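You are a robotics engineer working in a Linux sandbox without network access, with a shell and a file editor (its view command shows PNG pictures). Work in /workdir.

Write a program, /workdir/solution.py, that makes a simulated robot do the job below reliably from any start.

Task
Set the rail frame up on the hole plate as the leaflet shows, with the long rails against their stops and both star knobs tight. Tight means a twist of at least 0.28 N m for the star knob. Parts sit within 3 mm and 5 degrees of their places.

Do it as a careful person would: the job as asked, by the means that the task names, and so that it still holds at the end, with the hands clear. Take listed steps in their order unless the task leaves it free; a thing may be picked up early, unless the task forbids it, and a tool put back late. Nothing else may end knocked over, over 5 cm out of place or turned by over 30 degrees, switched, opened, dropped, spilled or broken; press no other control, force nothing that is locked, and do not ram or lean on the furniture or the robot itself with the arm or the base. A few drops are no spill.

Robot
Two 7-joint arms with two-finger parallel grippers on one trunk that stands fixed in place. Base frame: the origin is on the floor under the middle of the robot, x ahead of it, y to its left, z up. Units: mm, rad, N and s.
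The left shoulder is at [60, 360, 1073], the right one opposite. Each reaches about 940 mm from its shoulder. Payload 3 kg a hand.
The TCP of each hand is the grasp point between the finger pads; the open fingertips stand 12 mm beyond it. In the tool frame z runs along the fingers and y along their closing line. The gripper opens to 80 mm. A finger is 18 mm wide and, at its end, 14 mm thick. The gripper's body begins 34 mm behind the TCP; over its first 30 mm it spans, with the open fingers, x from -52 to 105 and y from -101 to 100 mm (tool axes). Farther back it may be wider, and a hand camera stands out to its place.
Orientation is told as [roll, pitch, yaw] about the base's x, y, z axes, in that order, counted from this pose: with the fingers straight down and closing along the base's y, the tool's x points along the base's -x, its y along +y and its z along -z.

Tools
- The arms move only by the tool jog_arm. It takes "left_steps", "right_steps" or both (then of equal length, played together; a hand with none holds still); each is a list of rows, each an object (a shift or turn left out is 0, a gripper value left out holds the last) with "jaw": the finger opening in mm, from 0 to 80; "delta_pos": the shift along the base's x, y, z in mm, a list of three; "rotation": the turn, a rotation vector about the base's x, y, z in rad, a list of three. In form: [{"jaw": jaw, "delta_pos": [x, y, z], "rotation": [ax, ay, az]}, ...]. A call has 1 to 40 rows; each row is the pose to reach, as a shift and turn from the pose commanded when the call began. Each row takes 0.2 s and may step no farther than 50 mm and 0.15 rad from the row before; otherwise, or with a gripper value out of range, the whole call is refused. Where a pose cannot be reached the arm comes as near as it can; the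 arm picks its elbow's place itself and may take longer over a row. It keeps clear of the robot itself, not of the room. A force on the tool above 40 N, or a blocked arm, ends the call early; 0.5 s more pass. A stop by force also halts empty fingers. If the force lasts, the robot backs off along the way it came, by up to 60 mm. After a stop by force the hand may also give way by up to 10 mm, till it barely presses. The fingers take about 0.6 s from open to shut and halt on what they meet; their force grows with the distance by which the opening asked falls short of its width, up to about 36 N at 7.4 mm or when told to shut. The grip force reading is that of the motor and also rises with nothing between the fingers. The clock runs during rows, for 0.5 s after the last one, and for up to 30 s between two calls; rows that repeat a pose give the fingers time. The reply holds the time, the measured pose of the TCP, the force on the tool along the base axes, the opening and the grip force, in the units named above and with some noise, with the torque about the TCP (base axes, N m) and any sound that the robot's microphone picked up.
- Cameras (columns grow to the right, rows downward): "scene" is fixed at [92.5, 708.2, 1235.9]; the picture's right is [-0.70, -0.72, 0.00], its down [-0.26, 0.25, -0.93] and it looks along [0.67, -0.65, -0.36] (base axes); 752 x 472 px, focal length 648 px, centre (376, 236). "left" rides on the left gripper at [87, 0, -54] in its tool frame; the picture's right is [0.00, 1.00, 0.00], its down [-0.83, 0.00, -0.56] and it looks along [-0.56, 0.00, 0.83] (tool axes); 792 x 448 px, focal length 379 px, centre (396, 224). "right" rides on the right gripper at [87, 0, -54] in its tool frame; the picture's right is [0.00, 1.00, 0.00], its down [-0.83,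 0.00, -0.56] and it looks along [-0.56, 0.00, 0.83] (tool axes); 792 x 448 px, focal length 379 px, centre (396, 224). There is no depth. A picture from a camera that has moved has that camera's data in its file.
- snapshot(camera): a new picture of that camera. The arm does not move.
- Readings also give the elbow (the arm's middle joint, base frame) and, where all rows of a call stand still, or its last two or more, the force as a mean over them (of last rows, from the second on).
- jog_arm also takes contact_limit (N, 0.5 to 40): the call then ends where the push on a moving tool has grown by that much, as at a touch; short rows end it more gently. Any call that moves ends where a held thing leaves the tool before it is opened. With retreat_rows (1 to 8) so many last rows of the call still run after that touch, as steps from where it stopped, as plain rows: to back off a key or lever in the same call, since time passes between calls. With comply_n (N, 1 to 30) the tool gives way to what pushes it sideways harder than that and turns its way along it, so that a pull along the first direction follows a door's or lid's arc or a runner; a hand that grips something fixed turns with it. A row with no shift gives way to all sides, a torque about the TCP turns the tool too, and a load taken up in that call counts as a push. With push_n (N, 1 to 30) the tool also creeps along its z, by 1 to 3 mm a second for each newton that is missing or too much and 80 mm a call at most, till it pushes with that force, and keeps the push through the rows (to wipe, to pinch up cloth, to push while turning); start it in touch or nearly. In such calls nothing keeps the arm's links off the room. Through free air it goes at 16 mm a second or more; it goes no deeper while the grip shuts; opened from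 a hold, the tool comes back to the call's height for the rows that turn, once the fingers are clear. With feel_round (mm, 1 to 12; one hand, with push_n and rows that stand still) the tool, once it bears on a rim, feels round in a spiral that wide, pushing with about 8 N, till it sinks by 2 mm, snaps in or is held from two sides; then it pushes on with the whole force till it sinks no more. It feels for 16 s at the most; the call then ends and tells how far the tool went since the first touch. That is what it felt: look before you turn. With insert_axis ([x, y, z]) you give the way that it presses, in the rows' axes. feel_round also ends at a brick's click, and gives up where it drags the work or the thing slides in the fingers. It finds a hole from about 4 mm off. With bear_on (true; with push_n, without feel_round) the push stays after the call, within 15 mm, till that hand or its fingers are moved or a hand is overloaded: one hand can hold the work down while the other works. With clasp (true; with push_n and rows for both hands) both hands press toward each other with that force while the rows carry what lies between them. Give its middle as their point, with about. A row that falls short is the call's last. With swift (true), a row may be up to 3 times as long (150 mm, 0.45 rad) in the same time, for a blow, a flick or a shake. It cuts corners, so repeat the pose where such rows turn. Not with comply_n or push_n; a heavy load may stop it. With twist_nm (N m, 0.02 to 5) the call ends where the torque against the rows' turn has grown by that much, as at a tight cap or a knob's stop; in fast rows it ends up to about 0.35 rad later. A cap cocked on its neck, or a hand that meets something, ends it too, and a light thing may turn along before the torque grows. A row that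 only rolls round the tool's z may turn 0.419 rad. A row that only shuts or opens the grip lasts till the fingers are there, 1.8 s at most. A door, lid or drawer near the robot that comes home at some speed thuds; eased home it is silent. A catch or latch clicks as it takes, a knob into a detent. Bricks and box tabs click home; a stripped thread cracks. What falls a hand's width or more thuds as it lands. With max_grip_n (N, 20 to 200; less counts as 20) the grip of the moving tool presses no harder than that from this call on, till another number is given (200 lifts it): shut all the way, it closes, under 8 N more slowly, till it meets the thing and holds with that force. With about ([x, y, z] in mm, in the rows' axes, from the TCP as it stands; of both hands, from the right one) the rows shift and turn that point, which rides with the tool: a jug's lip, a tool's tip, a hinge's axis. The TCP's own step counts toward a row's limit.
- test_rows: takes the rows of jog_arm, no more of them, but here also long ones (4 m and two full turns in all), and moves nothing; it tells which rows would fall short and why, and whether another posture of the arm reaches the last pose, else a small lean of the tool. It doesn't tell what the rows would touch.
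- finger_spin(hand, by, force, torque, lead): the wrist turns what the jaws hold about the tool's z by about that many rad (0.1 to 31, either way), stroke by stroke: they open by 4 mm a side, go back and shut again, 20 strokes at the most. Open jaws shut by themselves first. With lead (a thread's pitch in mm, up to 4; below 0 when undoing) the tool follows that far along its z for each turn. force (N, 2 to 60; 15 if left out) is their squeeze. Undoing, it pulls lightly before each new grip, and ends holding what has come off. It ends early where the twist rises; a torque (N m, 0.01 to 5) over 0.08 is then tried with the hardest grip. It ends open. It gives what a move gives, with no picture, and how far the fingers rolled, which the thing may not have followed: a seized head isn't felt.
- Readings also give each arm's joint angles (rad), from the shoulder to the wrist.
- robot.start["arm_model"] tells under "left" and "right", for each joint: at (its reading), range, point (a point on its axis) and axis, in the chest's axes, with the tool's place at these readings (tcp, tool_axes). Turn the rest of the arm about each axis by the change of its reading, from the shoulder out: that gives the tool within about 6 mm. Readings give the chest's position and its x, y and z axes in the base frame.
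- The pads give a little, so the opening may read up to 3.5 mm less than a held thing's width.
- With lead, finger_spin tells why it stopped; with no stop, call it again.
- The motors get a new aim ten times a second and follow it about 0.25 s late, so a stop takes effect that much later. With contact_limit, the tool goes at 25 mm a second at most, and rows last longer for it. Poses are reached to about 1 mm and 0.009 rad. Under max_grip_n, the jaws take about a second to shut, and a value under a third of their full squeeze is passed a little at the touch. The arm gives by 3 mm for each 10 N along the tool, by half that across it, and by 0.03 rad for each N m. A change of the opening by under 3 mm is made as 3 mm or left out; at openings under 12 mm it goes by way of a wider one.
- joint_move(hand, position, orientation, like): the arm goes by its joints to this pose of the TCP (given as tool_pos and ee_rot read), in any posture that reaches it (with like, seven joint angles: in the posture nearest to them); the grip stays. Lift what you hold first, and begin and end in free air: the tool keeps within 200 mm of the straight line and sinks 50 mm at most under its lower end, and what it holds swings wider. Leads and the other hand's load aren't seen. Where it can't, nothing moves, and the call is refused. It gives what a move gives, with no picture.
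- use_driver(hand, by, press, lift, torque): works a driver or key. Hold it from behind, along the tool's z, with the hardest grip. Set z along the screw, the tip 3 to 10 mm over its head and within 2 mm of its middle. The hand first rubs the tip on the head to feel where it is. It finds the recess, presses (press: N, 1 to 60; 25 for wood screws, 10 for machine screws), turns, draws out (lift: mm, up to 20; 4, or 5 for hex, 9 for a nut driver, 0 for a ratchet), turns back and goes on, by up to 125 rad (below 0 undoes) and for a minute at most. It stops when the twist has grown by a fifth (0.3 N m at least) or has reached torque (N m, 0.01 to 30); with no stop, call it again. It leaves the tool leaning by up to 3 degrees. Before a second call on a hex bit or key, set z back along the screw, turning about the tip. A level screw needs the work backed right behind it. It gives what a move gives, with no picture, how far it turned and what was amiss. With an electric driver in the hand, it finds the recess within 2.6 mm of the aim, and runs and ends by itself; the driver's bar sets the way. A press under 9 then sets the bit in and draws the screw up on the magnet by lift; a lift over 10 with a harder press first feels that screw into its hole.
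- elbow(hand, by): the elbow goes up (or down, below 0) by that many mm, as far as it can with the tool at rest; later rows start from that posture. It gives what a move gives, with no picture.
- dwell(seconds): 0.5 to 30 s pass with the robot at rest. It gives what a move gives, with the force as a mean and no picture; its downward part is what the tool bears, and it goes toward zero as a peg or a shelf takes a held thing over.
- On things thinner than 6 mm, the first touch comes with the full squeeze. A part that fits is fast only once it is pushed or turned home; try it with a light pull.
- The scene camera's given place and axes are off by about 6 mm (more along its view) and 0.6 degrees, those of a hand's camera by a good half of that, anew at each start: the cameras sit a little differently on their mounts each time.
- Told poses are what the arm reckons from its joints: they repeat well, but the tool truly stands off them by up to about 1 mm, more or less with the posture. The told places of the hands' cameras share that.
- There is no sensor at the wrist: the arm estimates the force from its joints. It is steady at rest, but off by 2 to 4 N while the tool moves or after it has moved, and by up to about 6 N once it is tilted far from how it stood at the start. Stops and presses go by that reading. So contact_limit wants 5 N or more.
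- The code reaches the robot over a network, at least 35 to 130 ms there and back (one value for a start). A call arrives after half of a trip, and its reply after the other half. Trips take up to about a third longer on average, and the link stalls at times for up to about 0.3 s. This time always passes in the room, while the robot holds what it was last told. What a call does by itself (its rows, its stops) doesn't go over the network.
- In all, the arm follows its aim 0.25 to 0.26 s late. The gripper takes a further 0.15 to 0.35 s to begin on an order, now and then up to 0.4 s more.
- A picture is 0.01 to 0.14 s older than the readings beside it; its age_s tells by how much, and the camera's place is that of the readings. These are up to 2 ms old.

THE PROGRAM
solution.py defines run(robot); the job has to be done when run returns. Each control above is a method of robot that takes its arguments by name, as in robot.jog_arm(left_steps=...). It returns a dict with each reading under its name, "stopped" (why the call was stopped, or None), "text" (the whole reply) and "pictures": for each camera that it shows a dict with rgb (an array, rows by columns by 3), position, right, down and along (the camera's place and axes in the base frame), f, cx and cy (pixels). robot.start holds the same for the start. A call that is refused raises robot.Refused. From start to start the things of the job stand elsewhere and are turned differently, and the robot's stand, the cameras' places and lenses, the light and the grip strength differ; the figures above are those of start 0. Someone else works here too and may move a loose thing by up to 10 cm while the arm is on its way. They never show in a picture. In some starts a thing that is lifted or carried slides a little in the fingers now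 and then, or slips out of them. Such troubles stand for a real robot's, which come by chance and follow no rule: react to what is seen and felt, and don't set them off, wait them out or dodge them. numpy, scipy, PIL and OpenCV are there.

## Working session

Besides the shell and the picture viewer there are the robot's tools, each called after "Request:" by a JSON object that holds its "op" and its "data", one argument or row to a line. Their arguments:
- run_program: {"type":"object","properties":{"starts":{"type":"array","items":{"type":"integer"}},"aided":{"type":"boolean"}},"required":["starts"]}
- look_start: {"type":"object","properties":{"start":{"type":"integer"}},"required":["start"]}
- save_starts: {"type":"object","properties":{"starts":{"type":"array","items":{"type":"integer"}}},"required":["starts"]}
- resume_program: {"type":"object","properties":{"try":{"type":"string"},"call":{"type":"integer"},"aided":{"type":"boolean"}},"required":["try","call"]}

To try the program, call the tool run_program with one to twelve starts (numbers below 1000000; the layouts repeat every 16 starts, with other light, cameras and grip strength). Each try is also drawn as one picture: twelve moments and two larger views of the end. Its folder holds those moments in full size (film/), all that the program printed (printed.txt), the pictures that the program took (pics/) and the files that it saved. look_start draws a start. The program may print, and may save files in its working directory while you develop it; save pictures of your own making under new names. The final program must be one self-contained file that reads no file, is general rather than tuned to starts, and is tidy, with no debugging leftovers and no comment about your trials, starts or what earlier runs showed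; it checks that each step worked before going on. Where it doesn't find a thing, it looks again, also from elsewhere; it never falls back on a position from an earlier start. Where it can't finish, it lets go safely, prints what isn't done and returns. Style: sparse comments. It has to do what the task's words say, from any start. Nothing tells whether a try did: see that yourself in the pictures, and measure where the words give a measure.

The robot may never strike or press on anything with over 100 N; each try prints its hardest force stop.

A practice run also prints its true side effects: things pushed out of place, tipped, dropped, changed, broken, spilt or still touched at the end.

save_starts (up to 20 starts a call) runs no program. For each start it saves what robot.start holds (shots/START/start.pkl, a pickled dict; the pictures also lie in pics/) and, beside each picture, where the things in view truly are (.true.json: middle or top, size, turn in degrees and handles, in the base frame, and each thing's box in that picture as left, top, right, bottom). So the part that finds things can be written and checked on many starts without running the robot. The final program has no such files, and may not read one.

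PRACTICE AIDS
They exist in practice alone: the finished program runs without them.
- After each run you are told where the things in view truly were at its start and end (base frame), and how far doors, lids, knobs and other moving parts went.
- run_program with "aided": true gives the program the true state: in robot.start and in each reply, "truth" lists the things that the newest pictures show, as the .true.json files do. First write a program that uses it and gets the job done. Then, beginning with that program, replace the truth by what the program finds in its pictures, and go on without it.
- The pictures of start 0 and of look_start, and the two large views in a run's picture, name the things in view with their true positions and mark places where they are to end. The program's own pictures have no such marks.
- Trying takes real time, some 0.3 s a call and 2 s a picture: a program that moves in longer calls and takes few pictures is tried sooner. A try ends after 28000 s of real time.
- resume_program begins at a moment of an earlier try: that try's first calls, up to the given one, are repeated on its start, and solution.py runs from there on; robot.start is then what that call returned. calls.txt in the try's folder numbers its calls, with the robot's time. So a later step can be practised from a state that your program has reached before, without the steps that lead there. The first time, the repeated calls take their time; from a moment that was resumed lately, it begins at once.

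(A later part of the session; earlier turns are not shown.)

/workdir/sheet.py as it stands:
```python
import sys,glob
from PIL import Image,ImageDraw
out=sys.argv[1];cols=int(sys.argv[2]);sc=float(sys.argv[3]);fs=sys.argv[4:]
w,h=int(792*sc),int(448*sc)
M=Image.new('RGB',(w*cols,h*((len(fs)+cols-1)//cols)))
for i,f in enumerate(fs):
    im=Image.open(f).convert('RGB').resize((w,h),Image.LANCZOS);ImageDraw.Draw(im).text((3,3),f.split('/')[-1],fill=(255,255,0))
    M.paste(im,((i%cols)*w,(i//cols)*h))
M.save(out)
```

Request:
{"op": "run_program", "data": {
  "starts": [193,196,197,198,199,200,202,203,204,205,206,207],
  "aided": true
}}

```text
start 193: the program ran to its end; ended at 398 s after 240 calls; force stops 0; side effects: none; picture: runs/013_start193/film.png
truly, at the start (base frame, mm): stop pin middle [726.0, 282.0, 775.0], turned -84.0 degrees; stop pin middle [732.0, 233.0, 775.0], turned -84.0 degrees; stop pin middle [776.0, 288.0, 775.0], turned -84.0 degrees; stop pin middle [781.0, 238.0, 775.0], turned -84.0 degrees; stop pin middle [826.0, 293.0, 775.0], turned -84.0 degrees; stop pin middle [831.0, 243.0, 775.0], turned -84.0 degrees; earth post middle [881.0, 249.0, 778.0], turned -84.0 degrees; long frame rail middle [622.0, 153.0, 755.0], turned -89.0 degrees; short frame rail middle [676.0, -299.0, 755.0], turned -2.0 degrees; clamp bar middle [810.0, -372.0, 756.0], turned 3.0 degrees; thrust washer middle [675.0, -379.0, 754.0], turned -87.0 degrees; long frame rail middle [584.0, -207.0, 755.0], turned -93.0 degrees; short frame rail middle [853.0, -250.0, 755.0], turned -13.0 degrees; clamp bar middle [813.0, -427.0, 756.0], turned 3.0 degrees; thrust washer middle [678.0, -434.0, 754.0], turned -87.0 degrees; star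 knob middle [611.0, 371.0, 757.0], turned -54.0 degrees
truly, at the end (base frame, mm): stop pin middle [880.0, 105.0, 777.0], turned -93.0 degrees; stop pin middle [680.0, -145.0, 777.0], turned -104.0 degrees; stop pin middle [680.0, 105.0, 777.0], turned -93.0 degrees; stop pin middle [830.0, 155.0, 777.0], turned -93.0 degrees; stop pin middle [730.0, 154.0, 777.0], turned -81.0 degrees; stop pin middle [880.0, -145.0, 777.0], turned -132.0 degrees; long frame rail middle [622.0, 153.0, 755.0], turned -89.0 degrees; short frame rail middle [780.0, 54.0, 783.0], turned 0.0 degrees; long frame rail middle [584.0, -207.0, 755.0], turned -93.0 degrees; star knob middle [611.0, 371.0, 757.0], turned -54.0 degrees; star knob middle [846.0, 421.0, 757.0], turned -80.0 degrees; frame leaflet middle [1042.0, -81.0, 873.0], turned -95.0 degrees; pin block middle [803.0, 266.0, 753.0], turned -84.0 degrees
Setback: the stop pin slipped out of the fingers.
Setback: the right hand did not get where it was sent.
Setback: the right hand did not get where it was sent.
Setback: the right hand did not get where it was sent.
Setback: the right hand did not get where it was sent.
Setback: the right hand did not get where it was sent.
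TROUBLE right short rail it failed five times
19

start 196: the program ran to its end; ended at 420 s after 259 calls; force stops 0; side effects: fx short1 is still touched; picture: runs/013_start196/film.png
truly, at the start (base frame, mm): stop pin middle [780.0, 313.0, 775.0], turned -112.0 degrees; stop pin middle [761.0, 267.0, 775.0], turned -112.0 degrees; stop pin middle [826.0, 294.0, 775.0], turned -112.0 degrees; stop pin middle [808.0, 248.0, 775.0], turned -112.0 degrees; stop pin middle [873.0, 275.0, 775.0], turned -112.0 degrees; stop pin middle [854.0, 229.0, 775.0], turned -112.0 degrees; earth post middle [900.0, 210.0, 778.0], turned -112.0 degrees; long frame rail middle [591.0, 196.0, 755.0], turned -83.0 degrees; short frame rail middle [700.0, -248.0, 755.0], turned 0.0 degrees; clamp bar middle [834.0, -421.0, 756.0], turned -26.0 degrees; thrust washer middle [713.0, -361.0, 754.0], turned -116.0 degrees; long frame rail middle [611.0, -183.0, 755.0], turned -90.0 degrees; short frame rail middle [843.0, -259.0, 755.0], turned 23.0 degrees; clamp bar middle [810.0, -470.0, 756.0], turned -26.0 degrees; thrust washer middle [689.0, -410.0, 754.0], turned -116.0 degrees; star knob middle [681.0, 343.0, 757.0], turned -112.0 degrees
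truly, at the end (base frame, mm): stop pin middle [680.0, -146.0, 777.0], turned -142.0 degrees; stop pin middle [830.0, 155.0, 777.0], turned -121.0 degrees; stop pin middle [680.0, 105.0, 777.0], turned -135.0 degrees; stop pin middle [880.0, -145.0, 777.0], turned -149.0 degrees; stop pin middle [730.0, 155.0, 777.0], turned -132.0 degrees; earth post middle [780.0, -195.0, 780.0], turned -142.0 degrees; long frame rail middle [591.0, 196.0, 755.0], turned -83.0 degrees; short frame rail middle [781.0, 55.0, 783.0], turned 0.0 degrees; clamp bar middle [834.0, -421.0, 756.0], turned -26.0 degrees; thrust washer middle [713.0, -361.0, 754.0], turned -116.0 degrees; long frame rail middle [611.0, -183.0, 755.0], turned -90.0 degrees; short frame rail middle [781.0, -97.0, 856.0], turned 0.0 degrees; clamp bar middle [810.0, -470.0, 756.0], turned -26.0 degrees; thrust washer middle [689.0, -410.0, 754.0], turned -116.0 degrees; star knob middle [681.0, 343.0, 757.0], turned -112.0 degrees; star knob middle [795.0, 405.0, 757.0], turned -55.0 degrees
Setback: the stop pin slipped out of the fingers.
Setback: the short rail does not go into its place.
TROUBLE right short rail there is no room to set the short rail down
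20

start 197: the program ran to its end; ended at 1218 s after 454 calls; force stops 0; side effects: none; picture: runs/013_start197/film.png
truly, at the start (base frame, mm): stop pin middle [722.0, 290.0, 775.0], turned -76.0 degrees; stop pin middle [734.0, 242.0, 775.0], turned -76.0 degrees; stop pin middle [771.0, 302.0, 775.0], turned -76.0 degrees; stop pin middle [783.0, 253.0, 775.0], turned -76.0 degrees; stop pin middle [819.0, 314.0, 775.0], turned -76.0 degrees; stop pin middle [831.0, 265.0, 775.0], turned -76.0 degrees; earth post middle [880.0, 277.0, 778.0], turned -76.0 degrees; long frame rail middle [633.0, 203.0, 755.0], turned -95.0 degrees; short frame rail middle [688.0, -263.0, 755.0], turned 9.0 degrees; clamp bar middle [799.0, -403.0, 756.0], turned -13.0 degrees; thrust washer middle [668.0, -373.0, 754.0], turned -103.0 degrees; long frame rail middle [584.0, -139.0, 755.0], turned -85.0 degrees; short frame rail middle [838.0, -302.0, 755.0], turned -2.0 degrees; clamp bar middle [787.0, -457.0, 756.0], turned -13.0 degrees; thrust washer middle [655.0, -426.0, 754.0], turned -103.0 degrees; star knob middle [678.0, 412.0, 757.0], turned -123.0 degrees
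truly, at the end (base frame, mm): stop pin middle [880.0, 105.0, 777.0], turned -79.0 degrees; stop pin middle [680.0, -145.0, 777.0], turned -105.0 degrees; stop pin middle [680.0, 105.0, 777.0], turned -142.0 degrees; stop pin middle [830.0, 155.0, 777.0], turned -79.0 degrees; stop pin middle [730.0, 155.0, 777.0], turned -134.0 degrees; stop pin middle [880.0, -145.0, 777.0], turned -124.0 degrees; earth post middle [780.0, -195.0, 780.0], turned -125.0 degrees; long frame rail middle [712.0, -19.0, 783.0], turned -90.0 degrees; short frame rail middle [779.0, 56.0, 783.0], turned 0.0 degrees; clamp bar middle [780.0, -95.0, 804.0], turned 0.0 degrees; thrust washer middle [780.0, -95.0, 814.0], turned -82.0 degrees; long frame rail middle [847.0, -26.0, 783.0], turned 90.0 degrees; short frame rail middle [780.0, -96.0, 783.0], turned 1.0 degrees; clamp bar middle [780.0, 55.0, 804.0], turned 0.0 degrees; thrust washer middle [780.0, 55.0, 814.0], turned -73.0 degrees; star knob middle [780.0, 55.0, 835.0], turned 120.0 degrees
Setback: the right hand did not get where it was sent.
28

start 198: the program ran to its end; ended at 1226 s after 480 calls; force stops 0; side effects: none; picture: runs/013_start198/film.png
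truly, at the start (base frame, mm): stop pin middle [735.0, 298.0, 775.0], turned -106.0 degrees; stop pin middle [722.0, 250.0, 775.0], turned -106.0 degrees; stop pin middle [783.0, 285.0, 775.0], turned -106.0 degrees; stop pin middle [770.0, 236.0, 775.0], turned -106.0 degrees; stop pin middle [831.0, 271.0, 775.0], turned -106.0 degrees; stop pin middle [818.0, 223.0, 775.0], turned -106.0 degrees; earth post middle [866.0, 210.0, 778.0], turned -106.0 degrees; long frame rail middle [604.0, 155.0, 755.0], turned -88.0 degrees; short frame rail middle [681.0, -282.0, 755.0], turned 23.0 degrees; clamp bar middle [832.0, -427.0, 756.0], turned -23.0 degrees; thrust washer middle [708.0, -373.0, 754.0], turned -113.0 degrees; long frame rail middle [577.0, -215.0, 755.0], turned -92.0 degrees; short frame rail middle [843.0, -297.0, 755.0], turned 3.0 degrees; clamp bar middle [811.0, -477.0, 756.0], turned -23.0 degrees; thrust washer middle [686.0, -424.0, 754.0], turned -113.0 degrees; star knob middle [611.0, 375.0, 757.0], turned -110.0 degrees
truly, at the end (base frame, mm): stop pin middle [680.0, -145.0, 777.0], turned -133.0 degrees; stop pin middle [880.0, 105.0, 777.0], turned -146.0 degrees; stop pin middle [830.0, 155.0, 777.0], turned -126.0 degrees; stop pin middle [680.0, 105.0, 777.0], turned -145.0 degrees; stop pin middle [880.0, -146.0, 777.0], turned -146.0 degrees; stop pin middle [730.0, 155.0, 777.0], turned -136.0 degrees; earth post middle [780.0, -196.0, 780.0], turned -153.0 degrees; long frame rail middle [712.0, -46.0, 783.0], turned -90.0 degrees; short frame rail middle [779.0, 54.0, 783.0], turned 0.0 degrees; clamp bar middle [780.0, -96.0, 804.0], turned 0.0 degrees; thrust washer middle [780.0, -96.0, 814.0], turned 81.0 degrees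; long frame rail middle [848.0, -20.0, 783.0], turned 90.0 degrees; short frame rail middle [780.0, -95.0, 783.0], turned 0.0 degrees; clamp bar middle [780.0, 54.0, 804.0], turned 0.0 degrees; thrust washer middle [780.0, 54.0, 814.0], turned -83.0 degrees; star knob middle [780.0, 55.0, 835.0], turned 161.0 degrees
Setback: the stop pin slipped out of the fingers.
Setback: the washer slipped out of the fingers.
33

start 199: the program ran to its end; ended at 365 s after 252 calls; force stops 0; side effects: fx stop5 is still touched; picture: runs/013_start199/film.png
truly, at the start (base frame, mm): stop pin middle [672.0, 284.0, 775.0], turned -77.0 degrees; stop pin middle [683.0, 236.0, 775.0], turned -77.0 degrees; stop pin middle [721.0, 296.0, 775.0], turned -77.0 degrees; stop pin middle [732.0, 247.0, 775.0], turned -77.0 degrees; stop pin middle [769.0, 307.0, 775.0], turned -77.0 degrees; stop pin middle [781.0, 258.0, 775.0], turned -77.0 degrees; earth post middle [829.0, 270.0, 778.0], turned -77.0 degrees; long frame rail middle [584.0, 215.0, 755.0], turned -92.0 degrees; short frame rail middle [717.0, -285.0, 755.0], turned -6.0 degrees; clamp bar middle [878.0, -371.0, 756.0], turned -4.0 degrees; thrust washer middle [744.0, -361.0, 754.0], turned -94.0 degrees; long frame rail middle [579.0, -175.0, 755.0], turned -91.0 degrees; short frame rail middle [836.0, -267.0, 755.0], turned 25.0 degrees; clamp bar middle [874.0, -425.0, 756.0], turned -4.0 degrees; thrust washer middle [740.0, -416.0, 754.0], turned -94.0 degrees; star knob middle [704.0, 403.0, 757.0], turned -92.0 degrees
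truly, at the end (base frame, mm): stop pin middle [880.0, 105.0, 777.0], turned -143.0 degrees; stop pin middle [680.0, -146.0, 777.0], turned -115.0 degrees; stop pin middle [680.0, 105.0, 777.0], turned -90.0 degrees; stop pin middle [830.0, 155.0, 777.0], turned -86.0 degrees; stop pin middle [730.0, 155.0, 777.0], turned -80.0 degrees; stop pin middle [680.0, -45.0, 806.0], turned -107.0 degrees; earth post middle [829.0, 270.0, 778.0], turned -77.0 degrees; long frame rail middle [584.0, 215.0, 755.0], turned -92.0 degrees; long frame rail middle [579.0, -175.0, 755.0], turned -91.0 degrees; short frame rail middle [836.0, -267.0, 755.0], turned 25.0 degrees; star knob middle [704.0, 403.0, 757.0], turned -92.0 degrees; star knob middle [812.0, 415.0, 757.0], turned -63.0 degrees; pin block middle [751.0, 277.0, 753.0], turned -77.0 degrees; frame leaflet middle [1055.0, 106.0, 873.0], turned -89.0 degrees
Setback: the stop pin does not go into its place.
Setback: the stop pin does not go into its place.
Setback: the stop pin does not go into its place.
Setback: the stop pin does not go into its place.
Setback: the stop pin does not go into its place.
Setback: the stop pin does not go into its place.
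TROUBLE stop pin 6 it failed five times
21

start 200: the program ran to its end; ended at 1027 s after 426 calls; force stops 1, the hardest at 40 N; side effects: none; picture: runs/013_start200/film.png
truly, at the start (base frame, mm): stop pin middle [659.0, 309.0, 775.0], turned -90.0 degrees; stop pin middle [659.0, 259.0, 775.0], turned -90.0 degrees; stop pin middle [709.0, 308.0, 775.0], turned -90.0 degrees; stop pin middle [709.0, 258.0, 775.0], turned -90.0 degrees; stop pin middle [759.0, 308.0, 775.0], turned -90.0 degrees; stop pin middle [759.0, 258.0, 775.0], turned -90.0 degrees; earth post middle [809.0, 258.0, 778.0], turned -90.0 degrees; long frame rail middle [584.0, 198.0, 755.0], turned -93.0 degrees; short frame rail middle [698.0, -276.0, 755.0], turned 3.0 degrees; clamp bar middle [878.0, -386.0, 756.0], turned 24.0 degrees; thrust washer middle [755.0, -440.0, 754.0], turned -66.0 degrees; long frame rail middle [583.0, -200.0, 755.0], turned -92.0 degrees; short frame rail middle [839.0, -292.0, 755.0], turned -11.0 degrees; clamp bar middle [900.0, -436.0, 756.0], turned 24.0 degrees; thrust washer middle [777.0, -490.0, 754.0], turned -66.0 degrees; star knob middle [706.0, 394.0, 757.0], turned -115.0 degrees
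truly, at the end (base frame, mm): stop pin middle [880.0, 105.0, 777.0], turned -101.0 degrees; stop pin middle [680.0, 105.0, 777.0], turned -101.0 degrees; stop pin middle [730.0, 155.0, 777.0], turned -102.0 degrees; long frame rail middle [712.0, -19.0, 783.0], turned -90.0 degrees; short frame rail middle [780.0, 55.0, 783.0], turned 0.0 degrees; clamp bar middle [780.0, 55.0, 804.0], turned 0.0 degrees; thrust washer middle [780.0, 55.0, 814.0], turned -36.0 degrees; long frame rail middle [848.0, -19.0, 783.0], turned 90.0 degrees; star knob middle [780.0, 55.0, 835.0], turned 179.0 degrees; pin block middle [734.0, 283.0, 753.0], turned -90.0 degrees; frame leaflet middle [1073.0, 26.0, 873.0], turned -81.0 degrees
Setback: the right hand did not get where it was sent.
Setback: the left hand did not get where it was sent.
Setback: the left hand did not get where it was sent.
Setback: the left hand did not get where it was sent.
Setback: the left hand did not get where it was sent.
Setback: the left hand did not get where it was sent.
TROUBLE right star knob it failed five times
24

start 202: the program ran to its end; ended at 924 s after 448 calls; force stops 0; side effects: none; picture: runs/013_start202/film.png
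truly, at the start (base frame, mm): stop pin middle [738.0, 317.0, 775.0], turned -109.0 degrees; stop pin middle [721.0, 269.0, 775.0], turned -109.0 degrees; stop pin middle [785.0, 300.0, 775.0], turned -109.0 degrees; stop pin middle [768.0, 253.0, 775.0], turned -109.0 degrees; stop pin middle [832.0, 284.0, 775.0], turned -109.0 degrees; stop pin middle [816.0, 237.0, 775.0], turned -109.0 degrees; earth post middle [863.0, 220.0, 778.0], turned -109.0 degrees; long frame rail middle [577.0, 203.0, 755.0], turned -89.0 degrees; short frame rail middle [700.0, -276.0, 755.0], turned -6.0 degrees; clamp bar middle [822.0, -394.0, 756.0], turned -11.0 degrees; thrust washer middle [689.0, -368.0, 754.0], turned -101.0 degrees; long frame rail middle [594.0, -209.0, 755.0], turned -96.0 degrees; short frame rail middle [821.0, -278.0, 755.0], turned 5.0 degrees; clamp bar middle [811.0, -448.0, 756.0], turned -11.0 degrees; thrust washer middle [679.0, -422.0, 754.0], turned -101.0 degrees; star knob middle [729.0, 436.0, 757.0], turned -60.0 degrees
truly, at the end (base frame, mm): stop pin middle [680.0, -145.0, 777.0], turned -139.0 degrees; stop pin middle [880.0, 105.0, 777.0], turned -139.0 degrees; stop pin middle [830.0, 155.0, 777.0], turned -118.0 degrees; stop pin middle [680.0, 105.0, 777.0], turned -135.0 degrees; stop pin middle [880.0, -145.0, 777.0], turned -146.0 degrees; stop pin middle [730.0, 155.0, 777.0], turned -129.0 degrees; earth post middle [780.0, -195.0, 780.0], turned -158.0 degrees; long frame rail middle [712.0, -19.0, 783.0], turned -90.0 degrees; short frame rail middle [780.0, 55.0, 783.0], turned 0.0 degrees; clamp bar middle [780.0, -95.0, 804.0], turned 0.0 degrees; thrust washer middle [780.0, -95.0, 814.0], turned -80.0 degrees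; long frame rail middle [848.0, -41.0, 783.0], turned 90.0 degrees; short frame rail middle [780.0, -95.0, 783.0], turned 0.0 degrees; clamp bar middle [780.0, 55.0, 804.0], turned 0.0 degrees; thrust washer middle [780.0, 55.0, 814.0], turned -71.0 degrees; star knob middle [780.0, 55.0, 835.0], turned -118.0 degrees
Setback: the star knob slipped out of the fingers.
TROUBLE right star knob a star knob was not found
31

start 203: the program ran to its end; ended at 603 s after 331 calls; force stops 0; side effects: none; picture: runs/013_start203/film.png
truly, at the start (base frame, mm): stop pin middle [702.0, 307.0, 775.0], turned -97.0 degrees; stop pin middle [695.0, 258.0, 775.0], turned -97.0 degrees; stop pin middle [751.0, 301.0, 775.0], turned -97.0 degrees; stop pin middle [745.0, 252.0, 775.0], turned -97.0 degrees; stop pin middle [801.0, 295.0, 775.0], turned -97.0 degrees; stop pin middle [795.0, 245.0, 775.0], turned -97.0 degrees; earth post middle [844.0, 239.0, 778.0], turned -97.0 degrees; long frame rail middle [604.0, 229.0, 755.0], turned -86.0 degrees; short frame rail middle [706.0, -289.0, 755.0], turned 3.0 degrees; clamp bar middle [847.0, -412.0, 756.0], turned -10.0 degrees; thrust washer middle [714.0, -388.0, 754.0], turned -100.0 degrees; long frame rail middle [592.0, -192.0, 755.0], turned -82.0 degrees; short frame rail middle [906.0, -267.0, 755.0], turned 4.0 degrees; clamp bar middle [837.0, -466.0, 756.0], turned -10.0 degrees; thrust washer middle [704.0, -442.0, 754.0], turned -100.0 degrees; star knob middle [702.0, 424.0, 757.0], turned -80.0 degrees
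truly, at the end (base frame, mm): stop pin middle [679.0, -146.0, 777.0], turned -124.0 degrees; stop pin middle [880.0, 105.0, 777.0], turned -146.0 degrees; stop pin middle [830.0, 154.0, 777.0], turned -98.0 degrees; stop pin middle [680.0, 105.0, 777.0], turned -146.0 degrees; stop pin middle [880.0, -145.0, 777.0], turned -146.0 degrees; stop pin middle [730.0, 155.0, 777.0], turned -126.0 degrees; earth post middle [780.0, -196.0, 780.0], turned -146.0 degrees; long frame rail middle [712.0, -20.0, 783.0], turned -90.0 degrees; short frame rail middle [780.0, 55.0, 783.0], turned 0.0 degrees; long frame rail middle [846.0, -20.0, 783.0], turned -90.0 degrees; short frame rail middle [779.0, -95.0, 783.0], turned 0.0 degrees; star knob middle [702.0, 424.0, 757.0], turned -80.0 degrees; star knob middle [864.0, 400.0, 757.0], turned -53.0 degrees; frame leaflet middle [1062.0, 29.0, 873.0], turned -93.0 degrees; pin block middle [773.0, 273.0, 753.0], turned -97.0 degrees
Setback: the right hand did not get where it was sent.
Setback: the right hand did not get where it was sent.
Setback: the right hand did not get where it was sent.
Setback: the right hand did not get where it was sent.
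Setback: the right hand did not get where it was sent.
TROUBLE long rails against their stops it failed five times
20

start 204: the program ran to its end; ended at 1151 s after 447 calls; force stops 0; side effects: none; picture: runs/013_start204/film.png
truly, at the start (base frame, mm): stop pin middle [694.0, 285.0, 775.0], turned -77.0 degrees; stop pin middle [705.0, 236.0, 775.0], turned -77.0 degrees; stop pin middle [742.0, 296.0, 775.0], turned -77.0 degrees; stop pin middle [754.0, 247.0, 775.0], turned -77.0 degrees; stop pin middle [791.0, 307.0, 775.0], turned -77.0 degrees; stop pin middle [802.0, 259.0, 775.0], turned -77.0 degrees; earth post middle [851.0, 270.0, 778.0], turned -77.0 degrees; long frame rail middle [627.0, 182.0, 755.0], turned -88.0 degrees; short frame rail middle [675.0, -283.0, 755.0], turned -5.0 degrees; clamp bar middle [812.0, -392.0, 756.0], turned 1.0 degrees; thrust washer middle [677.0, -393.0, 754.0], turned -89.0 degrees; long frame rail middle [577.0, -198.0, 755.0], turned -91.0 degrees; short frame rail middle [792.0, -275.0, 755.0], turned 16.0 degrees; clamp bar middle [813.0, -447.0, 756.0], turned 1.0 degrees; thrust washer middle [678.0, -448.0, 754.0], turned -89.0 degrees; star knob middle [687.0, 394.0, 757.0], turned -76.0 degrees
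truly, at the end (base frame, mm): stop pin middle [880.0, 105.0, 777.0], turned -79.0 degrees; stop pin middle [680.0, -146.0, 777.0], turned -100.0 degrees; stop pin middle [680.0, 105.0, 777.0], turned -85.0 degrees; stop pin middle [830.0, 154.0, 777.0], turned -86.0 degrees; stop pin middle [730.0, 155.0, 777.0], turned -134.0 degrees; stop pin middle [880.0, -146.0, 777.0], turned -124.0 degrees; earth post middle [780.0, -195.0, 780.0], turned -125.0 degrees; long frame rail middle [712.0, -20.0, 783.0], turned -90.0 degrees; short frame rail middle [780.0, 55.0, 783.0], turned 0.0 degrees; clamp bar middle [780.0, 55.0, 804.0], turned 0.0 degrees; thrust washer middle [780.0, -95.0, 814.0], turned -71.0 degrees; long frame rail middle [848.0, -49.0, 783.0], turned 90.0 degrees; short frame rail middle [780.0, -95.0, 783.0], turned 0.0 degrees; clamp bar middle [780.0, -95.0, 804.0], turned 0.0 degrees; thrust washer middle [780.0, 55.0, 814.0], turned -51.0 degrees; star knob middle [780.0, 55.0, 835.0], turned -176.0 degrees
28

start 205: the program ran to its end; ended at 527 s after 262 calls; force stops 0; side effects: none; picture: runs/013_start205/film.png
truly, at the start (base frame, mm): stop pin middle [687.0, 294.0, 775.0], turned -89.0 degrees; stop pin middle [688.0, 244.0, 775.0], turned -89.0 degrees; stop pin middle [737.0, 295.0, 775.0], turned -89.0 degrees; stop pin middle [738.0, 245.0, 775.0], turned -89.0 degrees; stop pin middle [787.0, 297.0, 775.0], turned -89.0 degrees; stop pin middle [788.0, 247.0, 775.0], turned -89.0 degrees; earth post middle [838.0, 248.0, 778.0], turned -89.0 degrees; long frame rail middle [595.0, 167.0, 755.0], turned -85.0 degrees; short frame rail middle [701.0, -263.0, 755.0], turned -3.0 degrees;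 clamp bar middle [836.0, -425.0, 756.0], turned -26.0 degrees; thrust washer middle [714.0, -366.0, 754.0], turned -116.0 degrees; long frame rail middle [599.0, -202.0, 755.0], turned -91.0 degrees; short frame rail middle [850.0, -282.0, 755.0], turned 15.0 degrees; clamp bar middle [812.0, -475.0, 756.0], turned -26.0 degrees; thrust washer middle [690.0, -416.0, 754.0], turned -116.0 degrees; star knob middle [647.0, 423.0, 757.0], turned -72.0 degrees
truly, at the end (base frame, mm): stop pin middle [880.0, 105.0, 777.0], turned -147.0 degrees; stop pin middle [680.0, -145.0, 777.0], turned -109.0 degrees; stop pin middle [680.0, 105.0, 777.0], turned -146.0 degrees; stop pin middle [830.0, 154.0, 777.0], turned -98.0 degrees; stop pin middle [730.0, 155.0, 777.0], turned -137.0 degrees; stop pin middle [880.0, -145.0, 777.0], turned -126.0 degrees; earth post middle [642.0, -120.0, 772.0], turned -109.0 degrees; long frame rail middle [595.0, 167.0, 755.0], turned -85.0 degrees; short frame rail middle [701.0, -263.0, 755.0], turned -3.0 degrees; clamp bar middle [836.0, -425.0, 756.0], turned -26.0 degrees; thrust washer middle [714.0, -366.0, 754.0], turned -116.0 degrees; long frame rail middle [597.0, -202.0, 755.0], turned -90.0 degrees; short frame rail middle [850.0, -282.0, 755.0], turned 15.0 degrees; clamp bar middle [812.0, -475.0, 756.0], turned -26.0 degrees; thrust washer middle [690.0, -416.0, 754.0], turned -116.0 degrees; star knob middle [647.0, 423.0, 757.0], turned -72.0 degrees
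Setback: the earth post slipped out of the fingers.
TROUBLE earth post a earth post was not found
23

start 206: the program ran to its end; ended at 591 s after 340 calls; force stops 1, the hardest at 40 N; side effects: none; picture: runs/013_start206/film.png
truly, at the start (base frame, mm): stop pin middle [688.0, 309.0, 775.0], turned -85.0 degrees; stop pin middle [693.0, 259.0, 775.0], turned -85.0 degrees; stop pin middle [738.0, 314.0, 775.0], turned -85.0 degrees; stop pin middle [743.0, 264.0, 775.0], turned -85.0 degrees; stop pin middle [788.0, 319.0, 775.0], turned -85.0 degrees; stop pin middle [793.0, 269.0, 775.0], turned -85.0 degrees; earth post middle [842.0, 274.0, 778.0], turned -85.0 degrees; long frame rail middle [582.0, 190.0, 755.0], turned -86.0 degrees; short frame rail middle [696.0, -296.0, 755.0], turned 1.0 degrees; clamp bar middle [843.0, -404.0, 756.0], turned -19.0 degrees; thrust washer middle [715.0, -361.0, 754.0], turned -109.0 degrees; long frame rail middle [591.0, -242.0, 755.0], turned -97.0 degrees; short frame rail middle [860.0, -262.0, 755.0], turned -26.0 degrees; clamp bar middle [826.0, -457.0, 756.0], turned -19.0 degrees; thrust washer middle [698.0, -413.0, 754.0], turned -109.0 degrees; star knob middle [707.0, 430.0, 757.0], turned -97.0 degrees
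truly, at the end (base frame, mm): stop pin middle [880.0, 104.0, 777.0], turned -146.0 degrees; stop pin middle [680.0, -145.0, 777.0], turned -104.0 degrees; stop pin middle [680.0, 105.0, 777.0], turned -146.0 degrees; stop pin middle [830.0, 155.0, 777.0], turned -101.0 degrees; stop pin middle [730.0, 155.0, 777.0], turned -133.0 degrees; stop pin middle [880.0, -145.0, 777.0], turned -124.0 degrees; earth post middle [780.0, -195.0, 780.0], turned -133.0 degrees; long frame rail middle [712.0, -20.0, 783.0], turned -90.0 degrees; short frame rail middle [781.0, 54.0, 783.0], turned 0.0 degrees; clamp bar middle [843.0, -404.0, 756.0], turned -19.0 degrees; thrust washer middle [715.0, -361.0, 754.0], turned -109.0 degrees; long frame rail middle [848.0, -22.0, 783.0], turned 90.0 degrees; short frame rail middle [780.0, -95.0, 783.0], turned 0.0 degrees; clamp bar middle [826.0, -457.0, 756.0], turned -19.0 degrees; thrust washer middle [698.0, -413.0, 754.0], turned -109.0 degrees; star knob middle [707.0, 430.0, 757.0], turned -97.0 degrees
Setback: the right hand did not get where it was sent.
Setback: the right hand did not get where it was sent.
Setback: the right hand did not get where it was sent.
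Setback: the right hand did not get where it was sent.
Setback: the right hand did not get where it was sent.
TROUBLE long rails against their stops it failed five times
20

start 207: the program ran to its end; ended at 600 s after 357 calls; force stops 1, the hardest at 40 N; side effects: none; picture: runs/013_start207/film.png
truly, at the start (base frame, mm): stop pin middle [746.0, 322.0, 775.0], turned -104.0 degrees; stop pin middle [734.0, 274.0, 775.0], turned -104.0 degrees; stop pin middle [795.0, 310.0, 775.0], turned -104.0 degrees; stop pin middle [782.0, 261.0, 775.0], turned -104.0 degrees; stop pin middle [843.0, 297.0, 775.0], turned -104.0 degrees; stop pin middle [831.0, 249.0, 775.0], turned -104.0 degrees; earth post middle [879.0, 236.0, 778.0], turned -104.0 degrees; long frame rail middle [571.0, 136.0, 755.0], turned -91.0 degrees; short frame rail middle [707.0, -288.0, 755.0], turned 6.0 degrees; clamp bar middle [834.0, -393.0, 756.0], turned 20.0 degrees; thrust washer middle [707.0, -439.0, 754.0], turned -70.0 degrees; long frame rail middle [596.0, -217.0, 755.0], turned -83.0 degrees; short frame rail middle [828.0, -285.0, 755.0], turned 20.0 degrees; clamp bar middle [853.0, -445.0, 756.0], turned 20.0 degrees; thrust washer middle [726.0, -491.0, 754.0], turned -70.0 degrees; star knob middle [744.0, 421.0, 757.0], turned -102.0 degrees
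truly, at the end (base frame, mm): stop pin middle [680.0, -145.0, 777.0], turned -124.0 degrees; stop pin middle [880.0, 105.0, 777.0], turned -146.0 degrees; stop pin middle [830.0, 154.0, 777.0], turned -116.0 degrees; stop pin middle [680.0, 105.0, 777.0], turned -146.0 degrees; stop pin middle [880.0, -145.0, 777.0], turned -146.0 degrees; stop pin middle [730.0, 155.0, 777.0], turned -102.0 degrees; earth post middle [780.0, -195.0, 780.0], turned -150.0 degrees; long frame rail middle [712.0, -21.0, 783.0], turned 90.0 degrees; short frame rail middle [779.0, 54.0, 783.0], turned 1.0 degrees; clamp bar middle [834.0, -393.0, 756.0], turned 20.0 degrees; thrust washer middle [707.0, -439.0, 754.0], turned -70.0 degrees; long frame rail middle [848.0, -24.0, 783.0], turned 90.0 degrees; short frame rail middle [779.0, -95.0, 783.0], turned 0.0 degrees; clamp bar middle [853.0, -445.0, 756.0], turned 20.0 degrees; thrust washer middle [726.0, -491.0, 754.0], turned -70.0 degrees; star knob middle [744.0, 421.0, 757.0], turned -102.0 degrees
Setback: the short rail slipped out of the fingers.
Setback: the right hand did not get where it was sent.
Setback: the right hand did not get where it was sent.
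Setback: the right hand did not get where it was sent.
Setback: the right hand did not get where it was sent.
Setback: the right hand did not get where it was sent.
TROUBLE long rails against their stops it failed five times
22
```

```bash
cd /workdir; cat > ev.sh <<'E'
#!/bin/bash
# ev.sh run from to [width]
sed -n "/^STEP $2/,/^STEP $3/p" runs/$1/log.txt | grep -v '^     o\|^STATE\|^plate offset' | sed "s/TEXT .* joints allow a turn about the tool's z of: \[[^]]*\]//; s/stopped in row \([0-9]*\) ([a-z]* hand): the force on the tool changed.*/TOUCH\1/; s/{'contact_limit': \([0-9.]*\)}/c\1/; s/  */ /g" | grep -v '^ | TOUCH' | cut -c1-${4:-150}
E
chmod +x ev.sh; ./ev.sh 013_start204 'sliding' 'left clamp'; for s in 197 198 202; do echo == $s; ./ev.sh 013_start$s 'sliding' 'left clamp' | grep -v '^ [0-9]' | grep -v 'refind\|left over' ; done
```

```text
STEP sliding the far long rail home 436 323
 438.6 r jog 3 [ 65.39 -154.07 135.04] F [-1.3, 0.5, 2.3] jaw 50.8 0.1 
 440.8 r jog 8 [ 55.92 -304.31 70.34] F [1.0, -0.3, 2.7] jaw 50.8 0.1 
refind long rail [ 66.15 -153.86 0.24] [ 1.09 -0.22 0.24] 0.81 True
 442.3 r jog 4 [ 56.84 -304.99 48.21] F [0.2, 0.4, 3.0] jaw 50.8 0.0 
 443.9 r jog 5 c9.0 [ 57.04 -304.69 28.01] F [-0.3, -0.4, 2.9] jaw 50.8 0.1 
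 445.2 r jog 2 [ 57.24 -304.89 28.11] F [0.5, 0.3, 2.7] jaw 40.0 27.5 
 448.6 r jog 14 c9.0 [ 64.68 -242.56 27.81] F [-1.5, -0.8, 3.0] jaw 40.0 28.5 
left over 0.7411298992858866
 450.8 r jog 8 c9.0 [ 67.04 -208.35 28.51] F [0.5, -0.4, 2.3] jaw 40.0 28.5 
left over 0.2945498234887333
 453.1 r jog 12 c9.0 [ 67.32 -179.95 28.21] F [0.1, -1.8, 1.7] jaw 40.0 27.8 TOUCH9
 454.3 r jog 6 c9.0 [ 67.12 -179.95 28.21] F [-0.5, -3.3, 2.5] jaw 40.0 27.8 TOUCH3
left over 22.84216813012338
 456.3 r jog 20 c8 [ 67.62 -179.85 28.71] F [-0.4, -1.6, 2.7] jaw 40.0 27.5 TOUCH7
end at [ 67.48 -28.71 1.09]
 457.7 r jog 2 [ 66.62 -179.75 28.81] F [-0.4, -0.7, 1.7] jaw 50.8 0.2 
 459.3 r jog 5 [ 67.42 -179.65 70.41] F [0.6, -0.3, 1.5] jaw 50.8 0.0 
STEP near long rail 459 323
 464.2 r jog 16 [-310.28 -490.43 260.21] F [-0.7, -0.3, 2.0] jaw 50.8 0.1 
 472.3 l jog 38 [-153.24 221.75 42.07] F [0.1, -0.8, 0.1] jaw 51.2 0.0 
refind long rail [-152.76 202.72 -27.68] [0.04 0. 0.27] 0.95 True
 473.8 l jog 4 [-153.38 223.47 20.46] F [0.4, 0.2, -0.7] jaw 51.2 0.1 
 475.6 l jog 6 c9.0 [-153.28 222.27 0.26] F [1.5, 0.7, 1.6] jaw 51.2 0.1 
 477.0 l jog 2 [-153.28 222.37 0.36] F [0.9, 1.1, 2.0] jaw 40.0 28.0 
 478.6 l jog 5 [-153.68 222.77 27.06] F [-0.2, -0.1, -3.7] jaw 40.0 27.8 
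 481.9 l jog 14 [-67.55 5.08 78.16] F [-0.3, -0.3, -2.4] jaw 40.0 28.1 
grip long rail [-0. -0.06 0.53] [ -0. -16.77 -3.18] 0.85 0.89
 483.3 l jog 2 [-68.51 5.61 69.72] F [0.3, -1.0, -2.2] jaw 40.0 28.0 
 484.3 l jog 2 [-67.81 4.81 68.22] F [0.8, 0.1, -3.8] jaw 40.0 27.7 
 486.0 l jog 6 c9.0 [-67.91 4.91 60.42] F [1.3, 0.6, -2.6] jaw 40.0 27.7 
 488.8 l jog 11 c9.0 [-67.71 5.11 28.32] F [2.8, -1.0, -0.3] jaw 40.0 28.4 
 490.2 l jog 4 [-67.71 13.01 28.02] F [2.0, -1.7, -3.7] jaw 40.0 28.1 
 493.7 l jog 20 c8 [-68.01 20.71 28.52] F [1.5, -2.1, -3.0] jaw 40.0 27.9 TOUCH15
end at [-68.05 1.02 1.2 ]
 495.1 l jog 2 [-67.61 20.81 28.32] F [0.4, -0.7, 0.3] jaw 50.8 0.1 
 496.7 l jog 5 [-67.91 20.91 69.82] F [0.7, 0.6, -2.0] jaw 50.8 0.1 
STEP long rails against their stops 464 497
 505.5 l jog 36 [-310.06 490.49 260.62] F [0.1, -1.0, -1.0] jaw 50.8 0.1 
 513.3 r jog 36 [ -0.63 -24.43 50.91] F [0.6, -0.8, 1.2] jaw 50.8 0.0 
 515.1 r jog 6 c9.0 [ -0.13 -25.53 26.41] F [-0.3, 0.2, 2.4] jaw 50.8 0.0 
 516.5 r jog 2 [ -0.23 -24.93 27.01] F [-0.1, 2.3, 2.9] jaw 68.0 0.0 
 517.8 r jog 2 [ -0.03 -24.93 26.21] F [-0.8, 0.3, 2.4] jaw 50.4 0.0 
 519.4 r jog 5 [ 0.17 -24.93 135.01] F [0.4, -0.3, 1.8] jaw 50.4 0.1 
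 523.8 r jog 19 [-29.63 -0.05 150.41] F [0.3, 0.5, 2.1] jaw 80.0 0.0 
sits long rail [ 0.3 -0.51 -0.35] -1 0.36
sits long rail [-0.06 0.13 0.04] -1 0.84
STEP left clamp bar 524 506
== 197
STEP sliding the far long rail home 435 303
end at [66.62 0.56 1.45]
STEP near long rail 461 303
grip long rail [ 0. 0.31 -0.29] [ 0.34 -4.4 -2.58] 0.8 0.83
end at [-67.9 0.17 1.22]
STEP long rails against their stops 466 498
sits long rail [-1.25 -0.32 0.21] -11 0.4
 
 
SETBACK the right hand did not get where it was sent
sits long rail [-0.75 -0.91 0.41] 8 0.41
sits long rail [-0.03 0.08 0.32] -2 0.81
STEP left clamp bar 545 507
== 198
STEP sliding the far long rail home 455 332
end at [66.67 0.91 1.25]
STEP near long rail 482 332
grip long rail [0. 0.08 0.06] [ 0.1 -0.17 -1.54] 0.92 0.95
end at [-67.35 11.36 0.19]
STEP long rails against their stops 487 522
sits long rail [ 0.49 -0.32 0.47] 1 0.87
sits long rail [-0.33 -0.47 0.28] -5 0.36
STEP left clamp bar 550 531
== 202
STEP sliding the far long rail home 436 307
end at [67.68 2.78 0.82]
STEP near long rail 465 307
grip long rail [-0. 0.02 0.63] [ 0.11 -15.36 -7.77] 0.86 0.93
end at [-68.03 0.48 0.42]
STEP long rails against their stops 470 503
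sits long rail [ 0.23 -0.34 0.56] 2 0.39
sits long rail [0.05 0.33 0.31] -1 0.84
STEP left clamp bar 531 512
```

```bash
cd /workdir && ./ev.sh 013_start202 'sliding' 'near' | tail -n +4; ./ev.sh 013_start197 'sliding' 'near' | tail -n +7;  ./ev.sh 013_start198 'near' 'long rails'; grep 'spot long' runs/013_start198/log.txt
```

```text
refind long rail [ 65.95 -153.62 0.17] [0.89 0.02 0.17] 0.35 True
 442.6 r jog 4 [ 56.25 -303.2 47.43] F [-0.5, 1.8, 0.8] jaw 51.0 0.0 
 443.6 r jog 2 [ 55.85 -304.5 48.53] F [-1.6, 2.6, -0.4] jaw 51.0 0.1 
 445.4 r jog 6 c9.0 [ 56.15 -304.9 28.53] F [-0.8, 0.5, 0.1] jaw 51.0 0.1 
 447.3 r jog 2 [ 56.35 -304.9 28.53] F [-1.5, 0.8, 0.3] jaw 39.9 34.1 
 450.7 r jog 14 c9.0 [ 64.92 -243.4 28.73] F [-0.8, -0.4, -0.3] jaw 39.9 34.3 
left over 0.3312296740652982
 452.9 r jog 8 c9.0 [ 66.6 -211.1 28.63] F [0.9, 2.6, 0.6] jaw 39.9 33.8 TOUCH8
 453.9 r jog 2 c9.0 [ 67. -209.4 28.63] F [0.3, 0.7, -0.5] jaw 39.9 34.0 
left over 0.8708772399166537
 455.6 r jog 12 c9.0 [ 67.69 -192.3 28.73] F [-0.3, 2.6, -1.0] jaw 39.9 34.2 TOUCH6
 457.8 r jog 8 c9.0 [ 66.27 -157.8 28.63] F [-2.3, -0.1, -3.3] jaw 39.9 34.1 
left over 0.8237149116328726
 461.8 r jog 20 c8 [ 67.17 -148.8 29.33] F [-1.3, -3.0, -3.5] jaw 39.9 34.0 TOUCH17
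end at [67.68 2.78 0.82]
 463.1 r jog 2 [ 66.67 -148.6 29.83] F [-1.5, -2.6, -1.9] jaw 50.7 0.0 
 464.8 r jog 5 [ 66.37 -148. 71.03] F [-0.6, 1.4, -1.6] jaw 51.0 0.1 
STEP near long rail 465 307
 444.4 r jog 2 [ 56.16 -304.47 28.13] F [1.5, -0.5, -1.4] jaw 39.8 41.2 
 446.8 r jog 14 c9.0 [ 61.02 -269.98 28.03] F [1.7, -0.2, -0.1] jaw 39.8 40.9 TOUCH9
 448.8 r jog 7 c9.0 [ 64.87 -242.98 28.13] F [0.6, -1.5, -1.3] jaw 39.8 41.1 
left over 0.6179303103267249
 451.8 r jog 8 c9.0 [ 67.23 -209.69 29.63] F [0.9, -3.2, -2.3] jaw 39.8 41.2 
left over 1.6285133159028629
 455.5 r jog 12 c9.0 [ 66.42 -157.18 28.13] F [2.5, -2.3, -1.5] jaw 39.8 41.1 
left over 0.7670659363270065
 458.4 r jog 20 c8 [ 66.93 -151.19 28.13] F [1.8, -4.4, 0.1] jaw 39.8 41.1 TOUCH12
end at [66.62 0.56 1.45]
 459.6 r jog 2 [ 66.83 -151.19 28.13] F [1.5, -2.7, 0.3] jaw 50.9 0.2 
 461.1 r jog 5 [ 66.93 -150.89 70.23] F [2.0, -1.2, -2.9] jaw 50.9 0.1 
STEP near long rail 461 303
STEP near long rail 482 332
 486.7 r jog 16 [-310.06 -489.52 259.69] F [0.2, 2.2, 0.5] jaw 50.8 0.0 
 494.7 l jog 37 [-177.37 212.49 41.83] F [0.5, -0.7, -0.7] jaw 51.4 0.1 
refind long rail [-177.03 212.1 -28.02] [-0.16 -0.01 0.09] 0.76 True
 496.4 l jog 4 [-177.01 212.09 20.24] F [0.8, -0.6, -0.2] jaw 51.4 0.1 
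 498.2 l jog 6 c9.0 [-176.71 211.49 0.34] F [0.8, 0.8, -0.7] jaw 51.4 0.1 
 499.6 l jog 2 [-176.81 211.49 0.24] F [1.1, 0.5, -0.8] jaw 39.9 25.1 
 501.3 l jog 5 [-176.91 211.99 26.84] F [-0.5, -0.1, -4.5] jaw 39.9 25.3 
 504.7 l jog 14 [-67.81 -14.51 78.24] F [1.3, -0.8, -2.9] jaw 39.9 25.2 
grip long rail [0. 0.08 0.06] [ 0.1 -0.17 -1.54] 0.92 0.95
 506.2 l jog 2 [-68.55 -15.62 70.1 ] F [-0.3, -0.1, -3.6] jaw 39.9 24.9 
 507.3 l jog 2 [-67.55 -15.12 70.4 ] F [-0.8, 0.0, -3.8] jaw 39.9 25.3 
 508.3 l jog 2 [-68.65 -15.02 70.1 ] F [-0.7, -0.5, -3.7] jaw 39.9 25.3 
 510.2 l jog 6 c9.0 [-68.35 -15.12 60.7 ] F [0.8, -1.2, -3.0] jaw 39.9 24.6 
 513.0 l jog 11 c9.0 [-67.55 -15.52 28.4 ] F [1.6, -0.9, -2.4] jaw 39.9 25.6 
 514.5 l jog 4 [-67.54 -6.92 28.6 ] F [0.8, -0.4, -3.4] jaw 39.9 24.3 
 519.1 l jog 20 c8 [-67.32 10.88 28.5 ] F [-1.2, -1.9, -2.8] jaw 39.9 25.0 
end at [-67.35 11.36 0.19]
 520.3 l jog 2 [-67.22 11.08 28.8 ] F [-0.7, -1.6, -0.6] jaw 50.8 0.0 
 522.0 l jog 5 [-67.52 10.68 70.6 ] F [-0.7, -0.6, -0.7] jaw 50.8 0.1 
STEP long rails against their stops 487 522
spot long rail [-203.28 -194.84  -27.61] 0.86
spot long rail [-176.87  212.11  -28.11] 0.51
```

```bash
cd /workdir && for s in 203 206 207; do echo == $s; ./ev.sh 013_start$s 'sliding' 'near' | tail -n +7 | grep -v '^ *$' | tail -9;  ./ev.sh 013_start$s 'long rails' 'xx' 210| grep -v '^ *$' | sed -n '8,16p'; done
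```

```text
== 203
 437.6 r jog 9 c9.0 [ 67.71 -208.12 29.06] F [0.5, 2.9, 0.9] jaw 39.8 38.1 
left over 0.5999538485118112
 440.6 r jog 12 c9.0 [ 66.89 -157.12 29.36] F [0.3, 0.8, -0.3] jaw 39.8 38.4 
left over 0.4632173409775121
 444.3 r jog 20 c8 [ 67.56 -149.92 29.96] F [0.4, -0.3, -0.2] jaw 39.8 38.2 TOUCH15
end at [66.83 1.36 2.56]
 445.6 r jog 2 [ 67.06 -149.52 30.56] F [0.3, -1.1, 0.5] jaw 50.6 0.1 
 447.9 r jog 5 [ 66.56 -149.02 71.66] F [-1.3, 2.2, -2.0] jaw 50.8 0.1 
STEP near long rail 448 306
 513.6 r jog 19 [-30.27 -0.73 150.26] F [0.2, 0.7, -0.2] jaw 80.1 0.1 
sits long rail [-1.25 0.13 0.46] 0 0.81
 517.2 r jog 40 [ -1.01 -45.17 145.41] F [-1.1, 0.1, 2.1] jaw 51.0 0.1 
 518.4 r jog 3 [ -1.32 -44.87 80.51] F [-2.1, 0.8, 1.5] jaw 51.0 0.0 
 519.6 r jog 29 [ -2.61 -47.18 80.31] F [-1.9, -1.0, 0.4] jaw 51.0 0.1 
SETBACK the right hand did not get where it was sent
 520.9 r jog 3 [ -3.01 -46.68 135.01] F [-2.6, -0.3, 1.2] jaw 51.0 0.0 
 523.3 r jog 9 [ 0.1 -25.17 51.21] F [-0.7, 1.1, 0.5] jaw 51.0 0.1 
 525.3 r jog 7 c9.0 [ 0.5 -25.46 25.91] F [-1.0, 1.2, 1.1] jaw 51.0 0.2 
== 206
 433.8 r jog 9 c9.0 [ 67.04 -208.15 28.17] F [-0.6, -2.4, -0.9] jaw 39.9 25.8 
left over 0.4321669441808448
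 437.0 r jog 12 c9.0 [ 67.16 -156.35 27.97] F [0.5, -1.7, -1.1] jaw 39.9 26.0 
left over 0.6671733895114887
 440.3 r jog 20 c8 [ 67.33 -149.65 28.87] F [0.4, -4.0, -0.8] jaw 39.9 25.9 TOUCH14
end at [67. 1.27 1.65]
 441.7 r jog 2 [ 67.33 -149.85 28.87] F [0.0, -2.5, -0.8] jaw 50.8 0.1 
 443.3 r jog 5 [ 67.12 -149.15 70.87] F [1.0, 0.1, -2.9] jaw 50.9 0.0 
STEP near long rail 443 304
 506.5 r jog 19 [-30.08 0.23 150.47] F [0.2, 0.1, -0.5] jaw 80.0 0.1 
sits long rail [-1.62 -3.35 -0.07] -2 0.85
 509.9 r jog 40 [ -1.72 -45.15 146.87] F [-1.4, -1.0, 3.1] jaw 51.0 0.1 
 511.3 r jog 3 [ -1.52 -45.45 80.57] F [-1.1, 1.5, 0.5] jaw 51.0 0.1 
 512.6 r jog 29 [ -2.41 -45.95 80.17] F [-0.8, 2.0, 0.3] jaw 51.0 0.1 
SETBACK the right hand did not get where it was sent
 513.8 r jog 3 [ -2.32 -45.35 135.47] F [-0.4, 1.0, 0.1] jaw 51.0 0.1 
 516.1 r jog 9 [ -0.72 -25.75 50.47] F [0.2, -1.0, -0.2] jaw 51.0 0.1 
 517.9 r jog 6 c9.0 [ 1.08 -25.04 25.87] F [0.2, 0.2, 0.1] jaw 51.0 0.1 
== 207
 445.3 r jog 8 c9.0 [ 67.49 -208.01 28.7 ] F [-1.1, -3.5, -0.3] jaw 39.8 43.0 
left over 0.4635087706514965
 448.2 r jog 12 c9.0 [ 66.62 -157.21 28.3 ] F [-0.5, -2.0, -0.9] jaw 39.8 43.3 
left over 0.5462769719157247
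 451.7 r jog 20 c8 [ 67.41 -150.31 28.3 ] F [0.0, -1.9, -0.2] jaw 39.8 42.9 TOUCH15
end at [66.92 1.07 0.67]
 453.1 r jog 2 [ 67.41 -150.31 28.4 ] F [0.2, -1.1, -0.2] jaw 50.8 0.1 
 454.6 r jog 5 [ 67.21 -149.91 70.7 ] F [-0.2, 0.8, -2.1] jaw 50.8 0.0 
STEP near long rail 455 295
 518.4 r jog 19 [-29.41 0.06 150.3 ] F [-1.1, -1.3, -2.0] jaw 80.0 0.1 
sits long rail [-1.2 -4.38 0.66] 13 0.81
 521.9 r jog 40 [ -0.82 -45.65 144.4 ] F [-0.9, 0.1, -0.8] jaw 51.0 0.0 
 523.0 r jog 2 [ -0.52 -45.75 112.7 ] F [-1.3, -0.1, -0.9] jaw 51.0 0.1 
 523.9 r jog 29 [ -2.22 -48.05 111.5 ] F [-1.4, 0.2, -1.8] jaw 51.0 0.0 
SETBACK the right hand did not get where it was sent
 524.9 r jog 2 [ -2.92 -47.35 135. ] F [-0.9, 0.2, -0.7] jaw 51.0 0.1 
 527.2 r jog 9 [ 1.05 -25.75 51. ] F [-0.5, 0.2, -1.4] jaw 51.0 0.1 
 529.2 r jog 7 c9.0 [ 0.05 -24.35 26.3 ] F [-0.2, -0.2, -0.9] jaw 51.0 0.1 
```

```bash
cd /workdir && for s in 197 206 207 203; do ./ev.sh 013_start$s 'far long' 'near' | grep 'refind\|grip\|sits\|spot' | tr '\n' ';'; echo; done; ./ev.sh 013_start207 'near' 'xx' | grep -v '^ *$' | sed -n '12,26p'; python sheet.py /tmp/a.png 2 0.55 $(ls runs/013_start207/o*sits_long.jpg | sed -n '2,3p') $(ls runs/013_start206/o*sits_long.jpg | sed -n '2p') $(ls runs/013_start202/o*refind_long.jpg | tail -1)
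```

```text
refind long rail [-196.28 -118.72 -27.81] [-0.18 -0.02 -0.04] 0.8 True;grip long rail [0. 0.26 0.07] [ 0.34 -1.34 -1.17] 0.89 0.92;sits long rail [0.27 0.13 0.92] 5 0.88;refind long rail [ 65.46 -153.33 0.04] [0.4 0.3 0.04] 0.9 True;
refind long rail [-188.01 -222.12 -27.6 ] [-0.57 0.07 0.08] 0.79 True;grip long rail [ 0. 0.24 -0.03] [ 0.2 -4.48 -6.22] 0.86 0.89;sits long rail [-0.11 -0.35 0.98] 1 0.92;refind long rail [ 66.23 -153.31 0.05] [1.18 0.33 0.05] 0.9 True;
refind long rail [-183.72 -196.85 -27.39] [0.16 0.02 0.15] 0.77 True;grip long rail [-0. 0.09 0.72] [ 0.21 -21.93 -7.53] 0.84 0.95;sits long rail [-0.49 0.16 1.48] 2 0.89;refind long rail [ 64.02 -154.84 0.22] [-1.03 -1.2 0.22] 0.81 True;
refind long rail [-187.31 -172.72 -27.47] [0.62 0.09 0.16] 0.94 True;grip long rail [-0.87 0.59 -0.79] [0.37 1.44 2.01] 0.8 0.83;sits long rail [-0.2 -0.07 0.89] 6 0.91;refind long rail [ 66.01 -153.75 0.25] [ 0.95 -0.11 0.25] 0.77 True;
 478.5 l jog 2 [-69.21 -15.19 70.37] F [-1.7, 0.7, -3.8] jaw 39.8 43.2 
 479.4 l jog 2 [-68.51 -14.79 69.57] F [0.0, 1.0, -4.9] jaw 39.8 43.1 
 481.2 l jog 6 c9.0 [-68.81 -15.69 60.27] F [2.2, 2.2, -2.8] jaw 39.8 43.4 
 483.9 l jog 11 c9.0 [-67.81 -15.09 27.97] F [-0.7, 1.1, -3.1] jaw 39.8 42.9 
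 485.3 l jog 4 [-67.92 -6.89 28.77] F [0.5, 0.7, -4.5] jaw 39.8 43.1 
 488.8 l jog 20 c8 [-67.64 2.11 28.97] F [1.0, 1.6, -3.7] jaw 39.6 43.5 TOUCH15
end at [-67.18 2.62 0.92]
 490.0 l jog 2 [-68.14 1.61 28.67] F [-0.7, 0.9, -1.4] jaw 50.8 0.1 
 491.5 l jog 5 [-68.24 1.51 70.27] F [0.3, 1.0, -1.2] jaw 50.8 0.0 
STEP long rails against their stops 459 492
 500.3 l jog 36 [-309.84 490.62 260.37] F [-0.1, 1.6, -0.1] jaw 50.8 0.0 
 508.1 r jog 36 [ 0.63 -25.9 50.4 ] F [-0.8, -0.8, -0.6] jaw 50.8 0.0 
 509.8 r jog 6 c9.0 [ 0.03 -24.3 26.7 ] F [-1.0, -0.4, 0.3] jaw 50.8 0.0 
 511.2 r jog 2 [ -0.17 -24.7 27.8 ] F [-1.6, -2.0, 1.6] jaw 68.5 0.1 
 512.5 r jog 2 [ -0.27 -24.5 26.6 ] F [-0.5, -1.1, -0.8] jaw 50.4 0.0 
```

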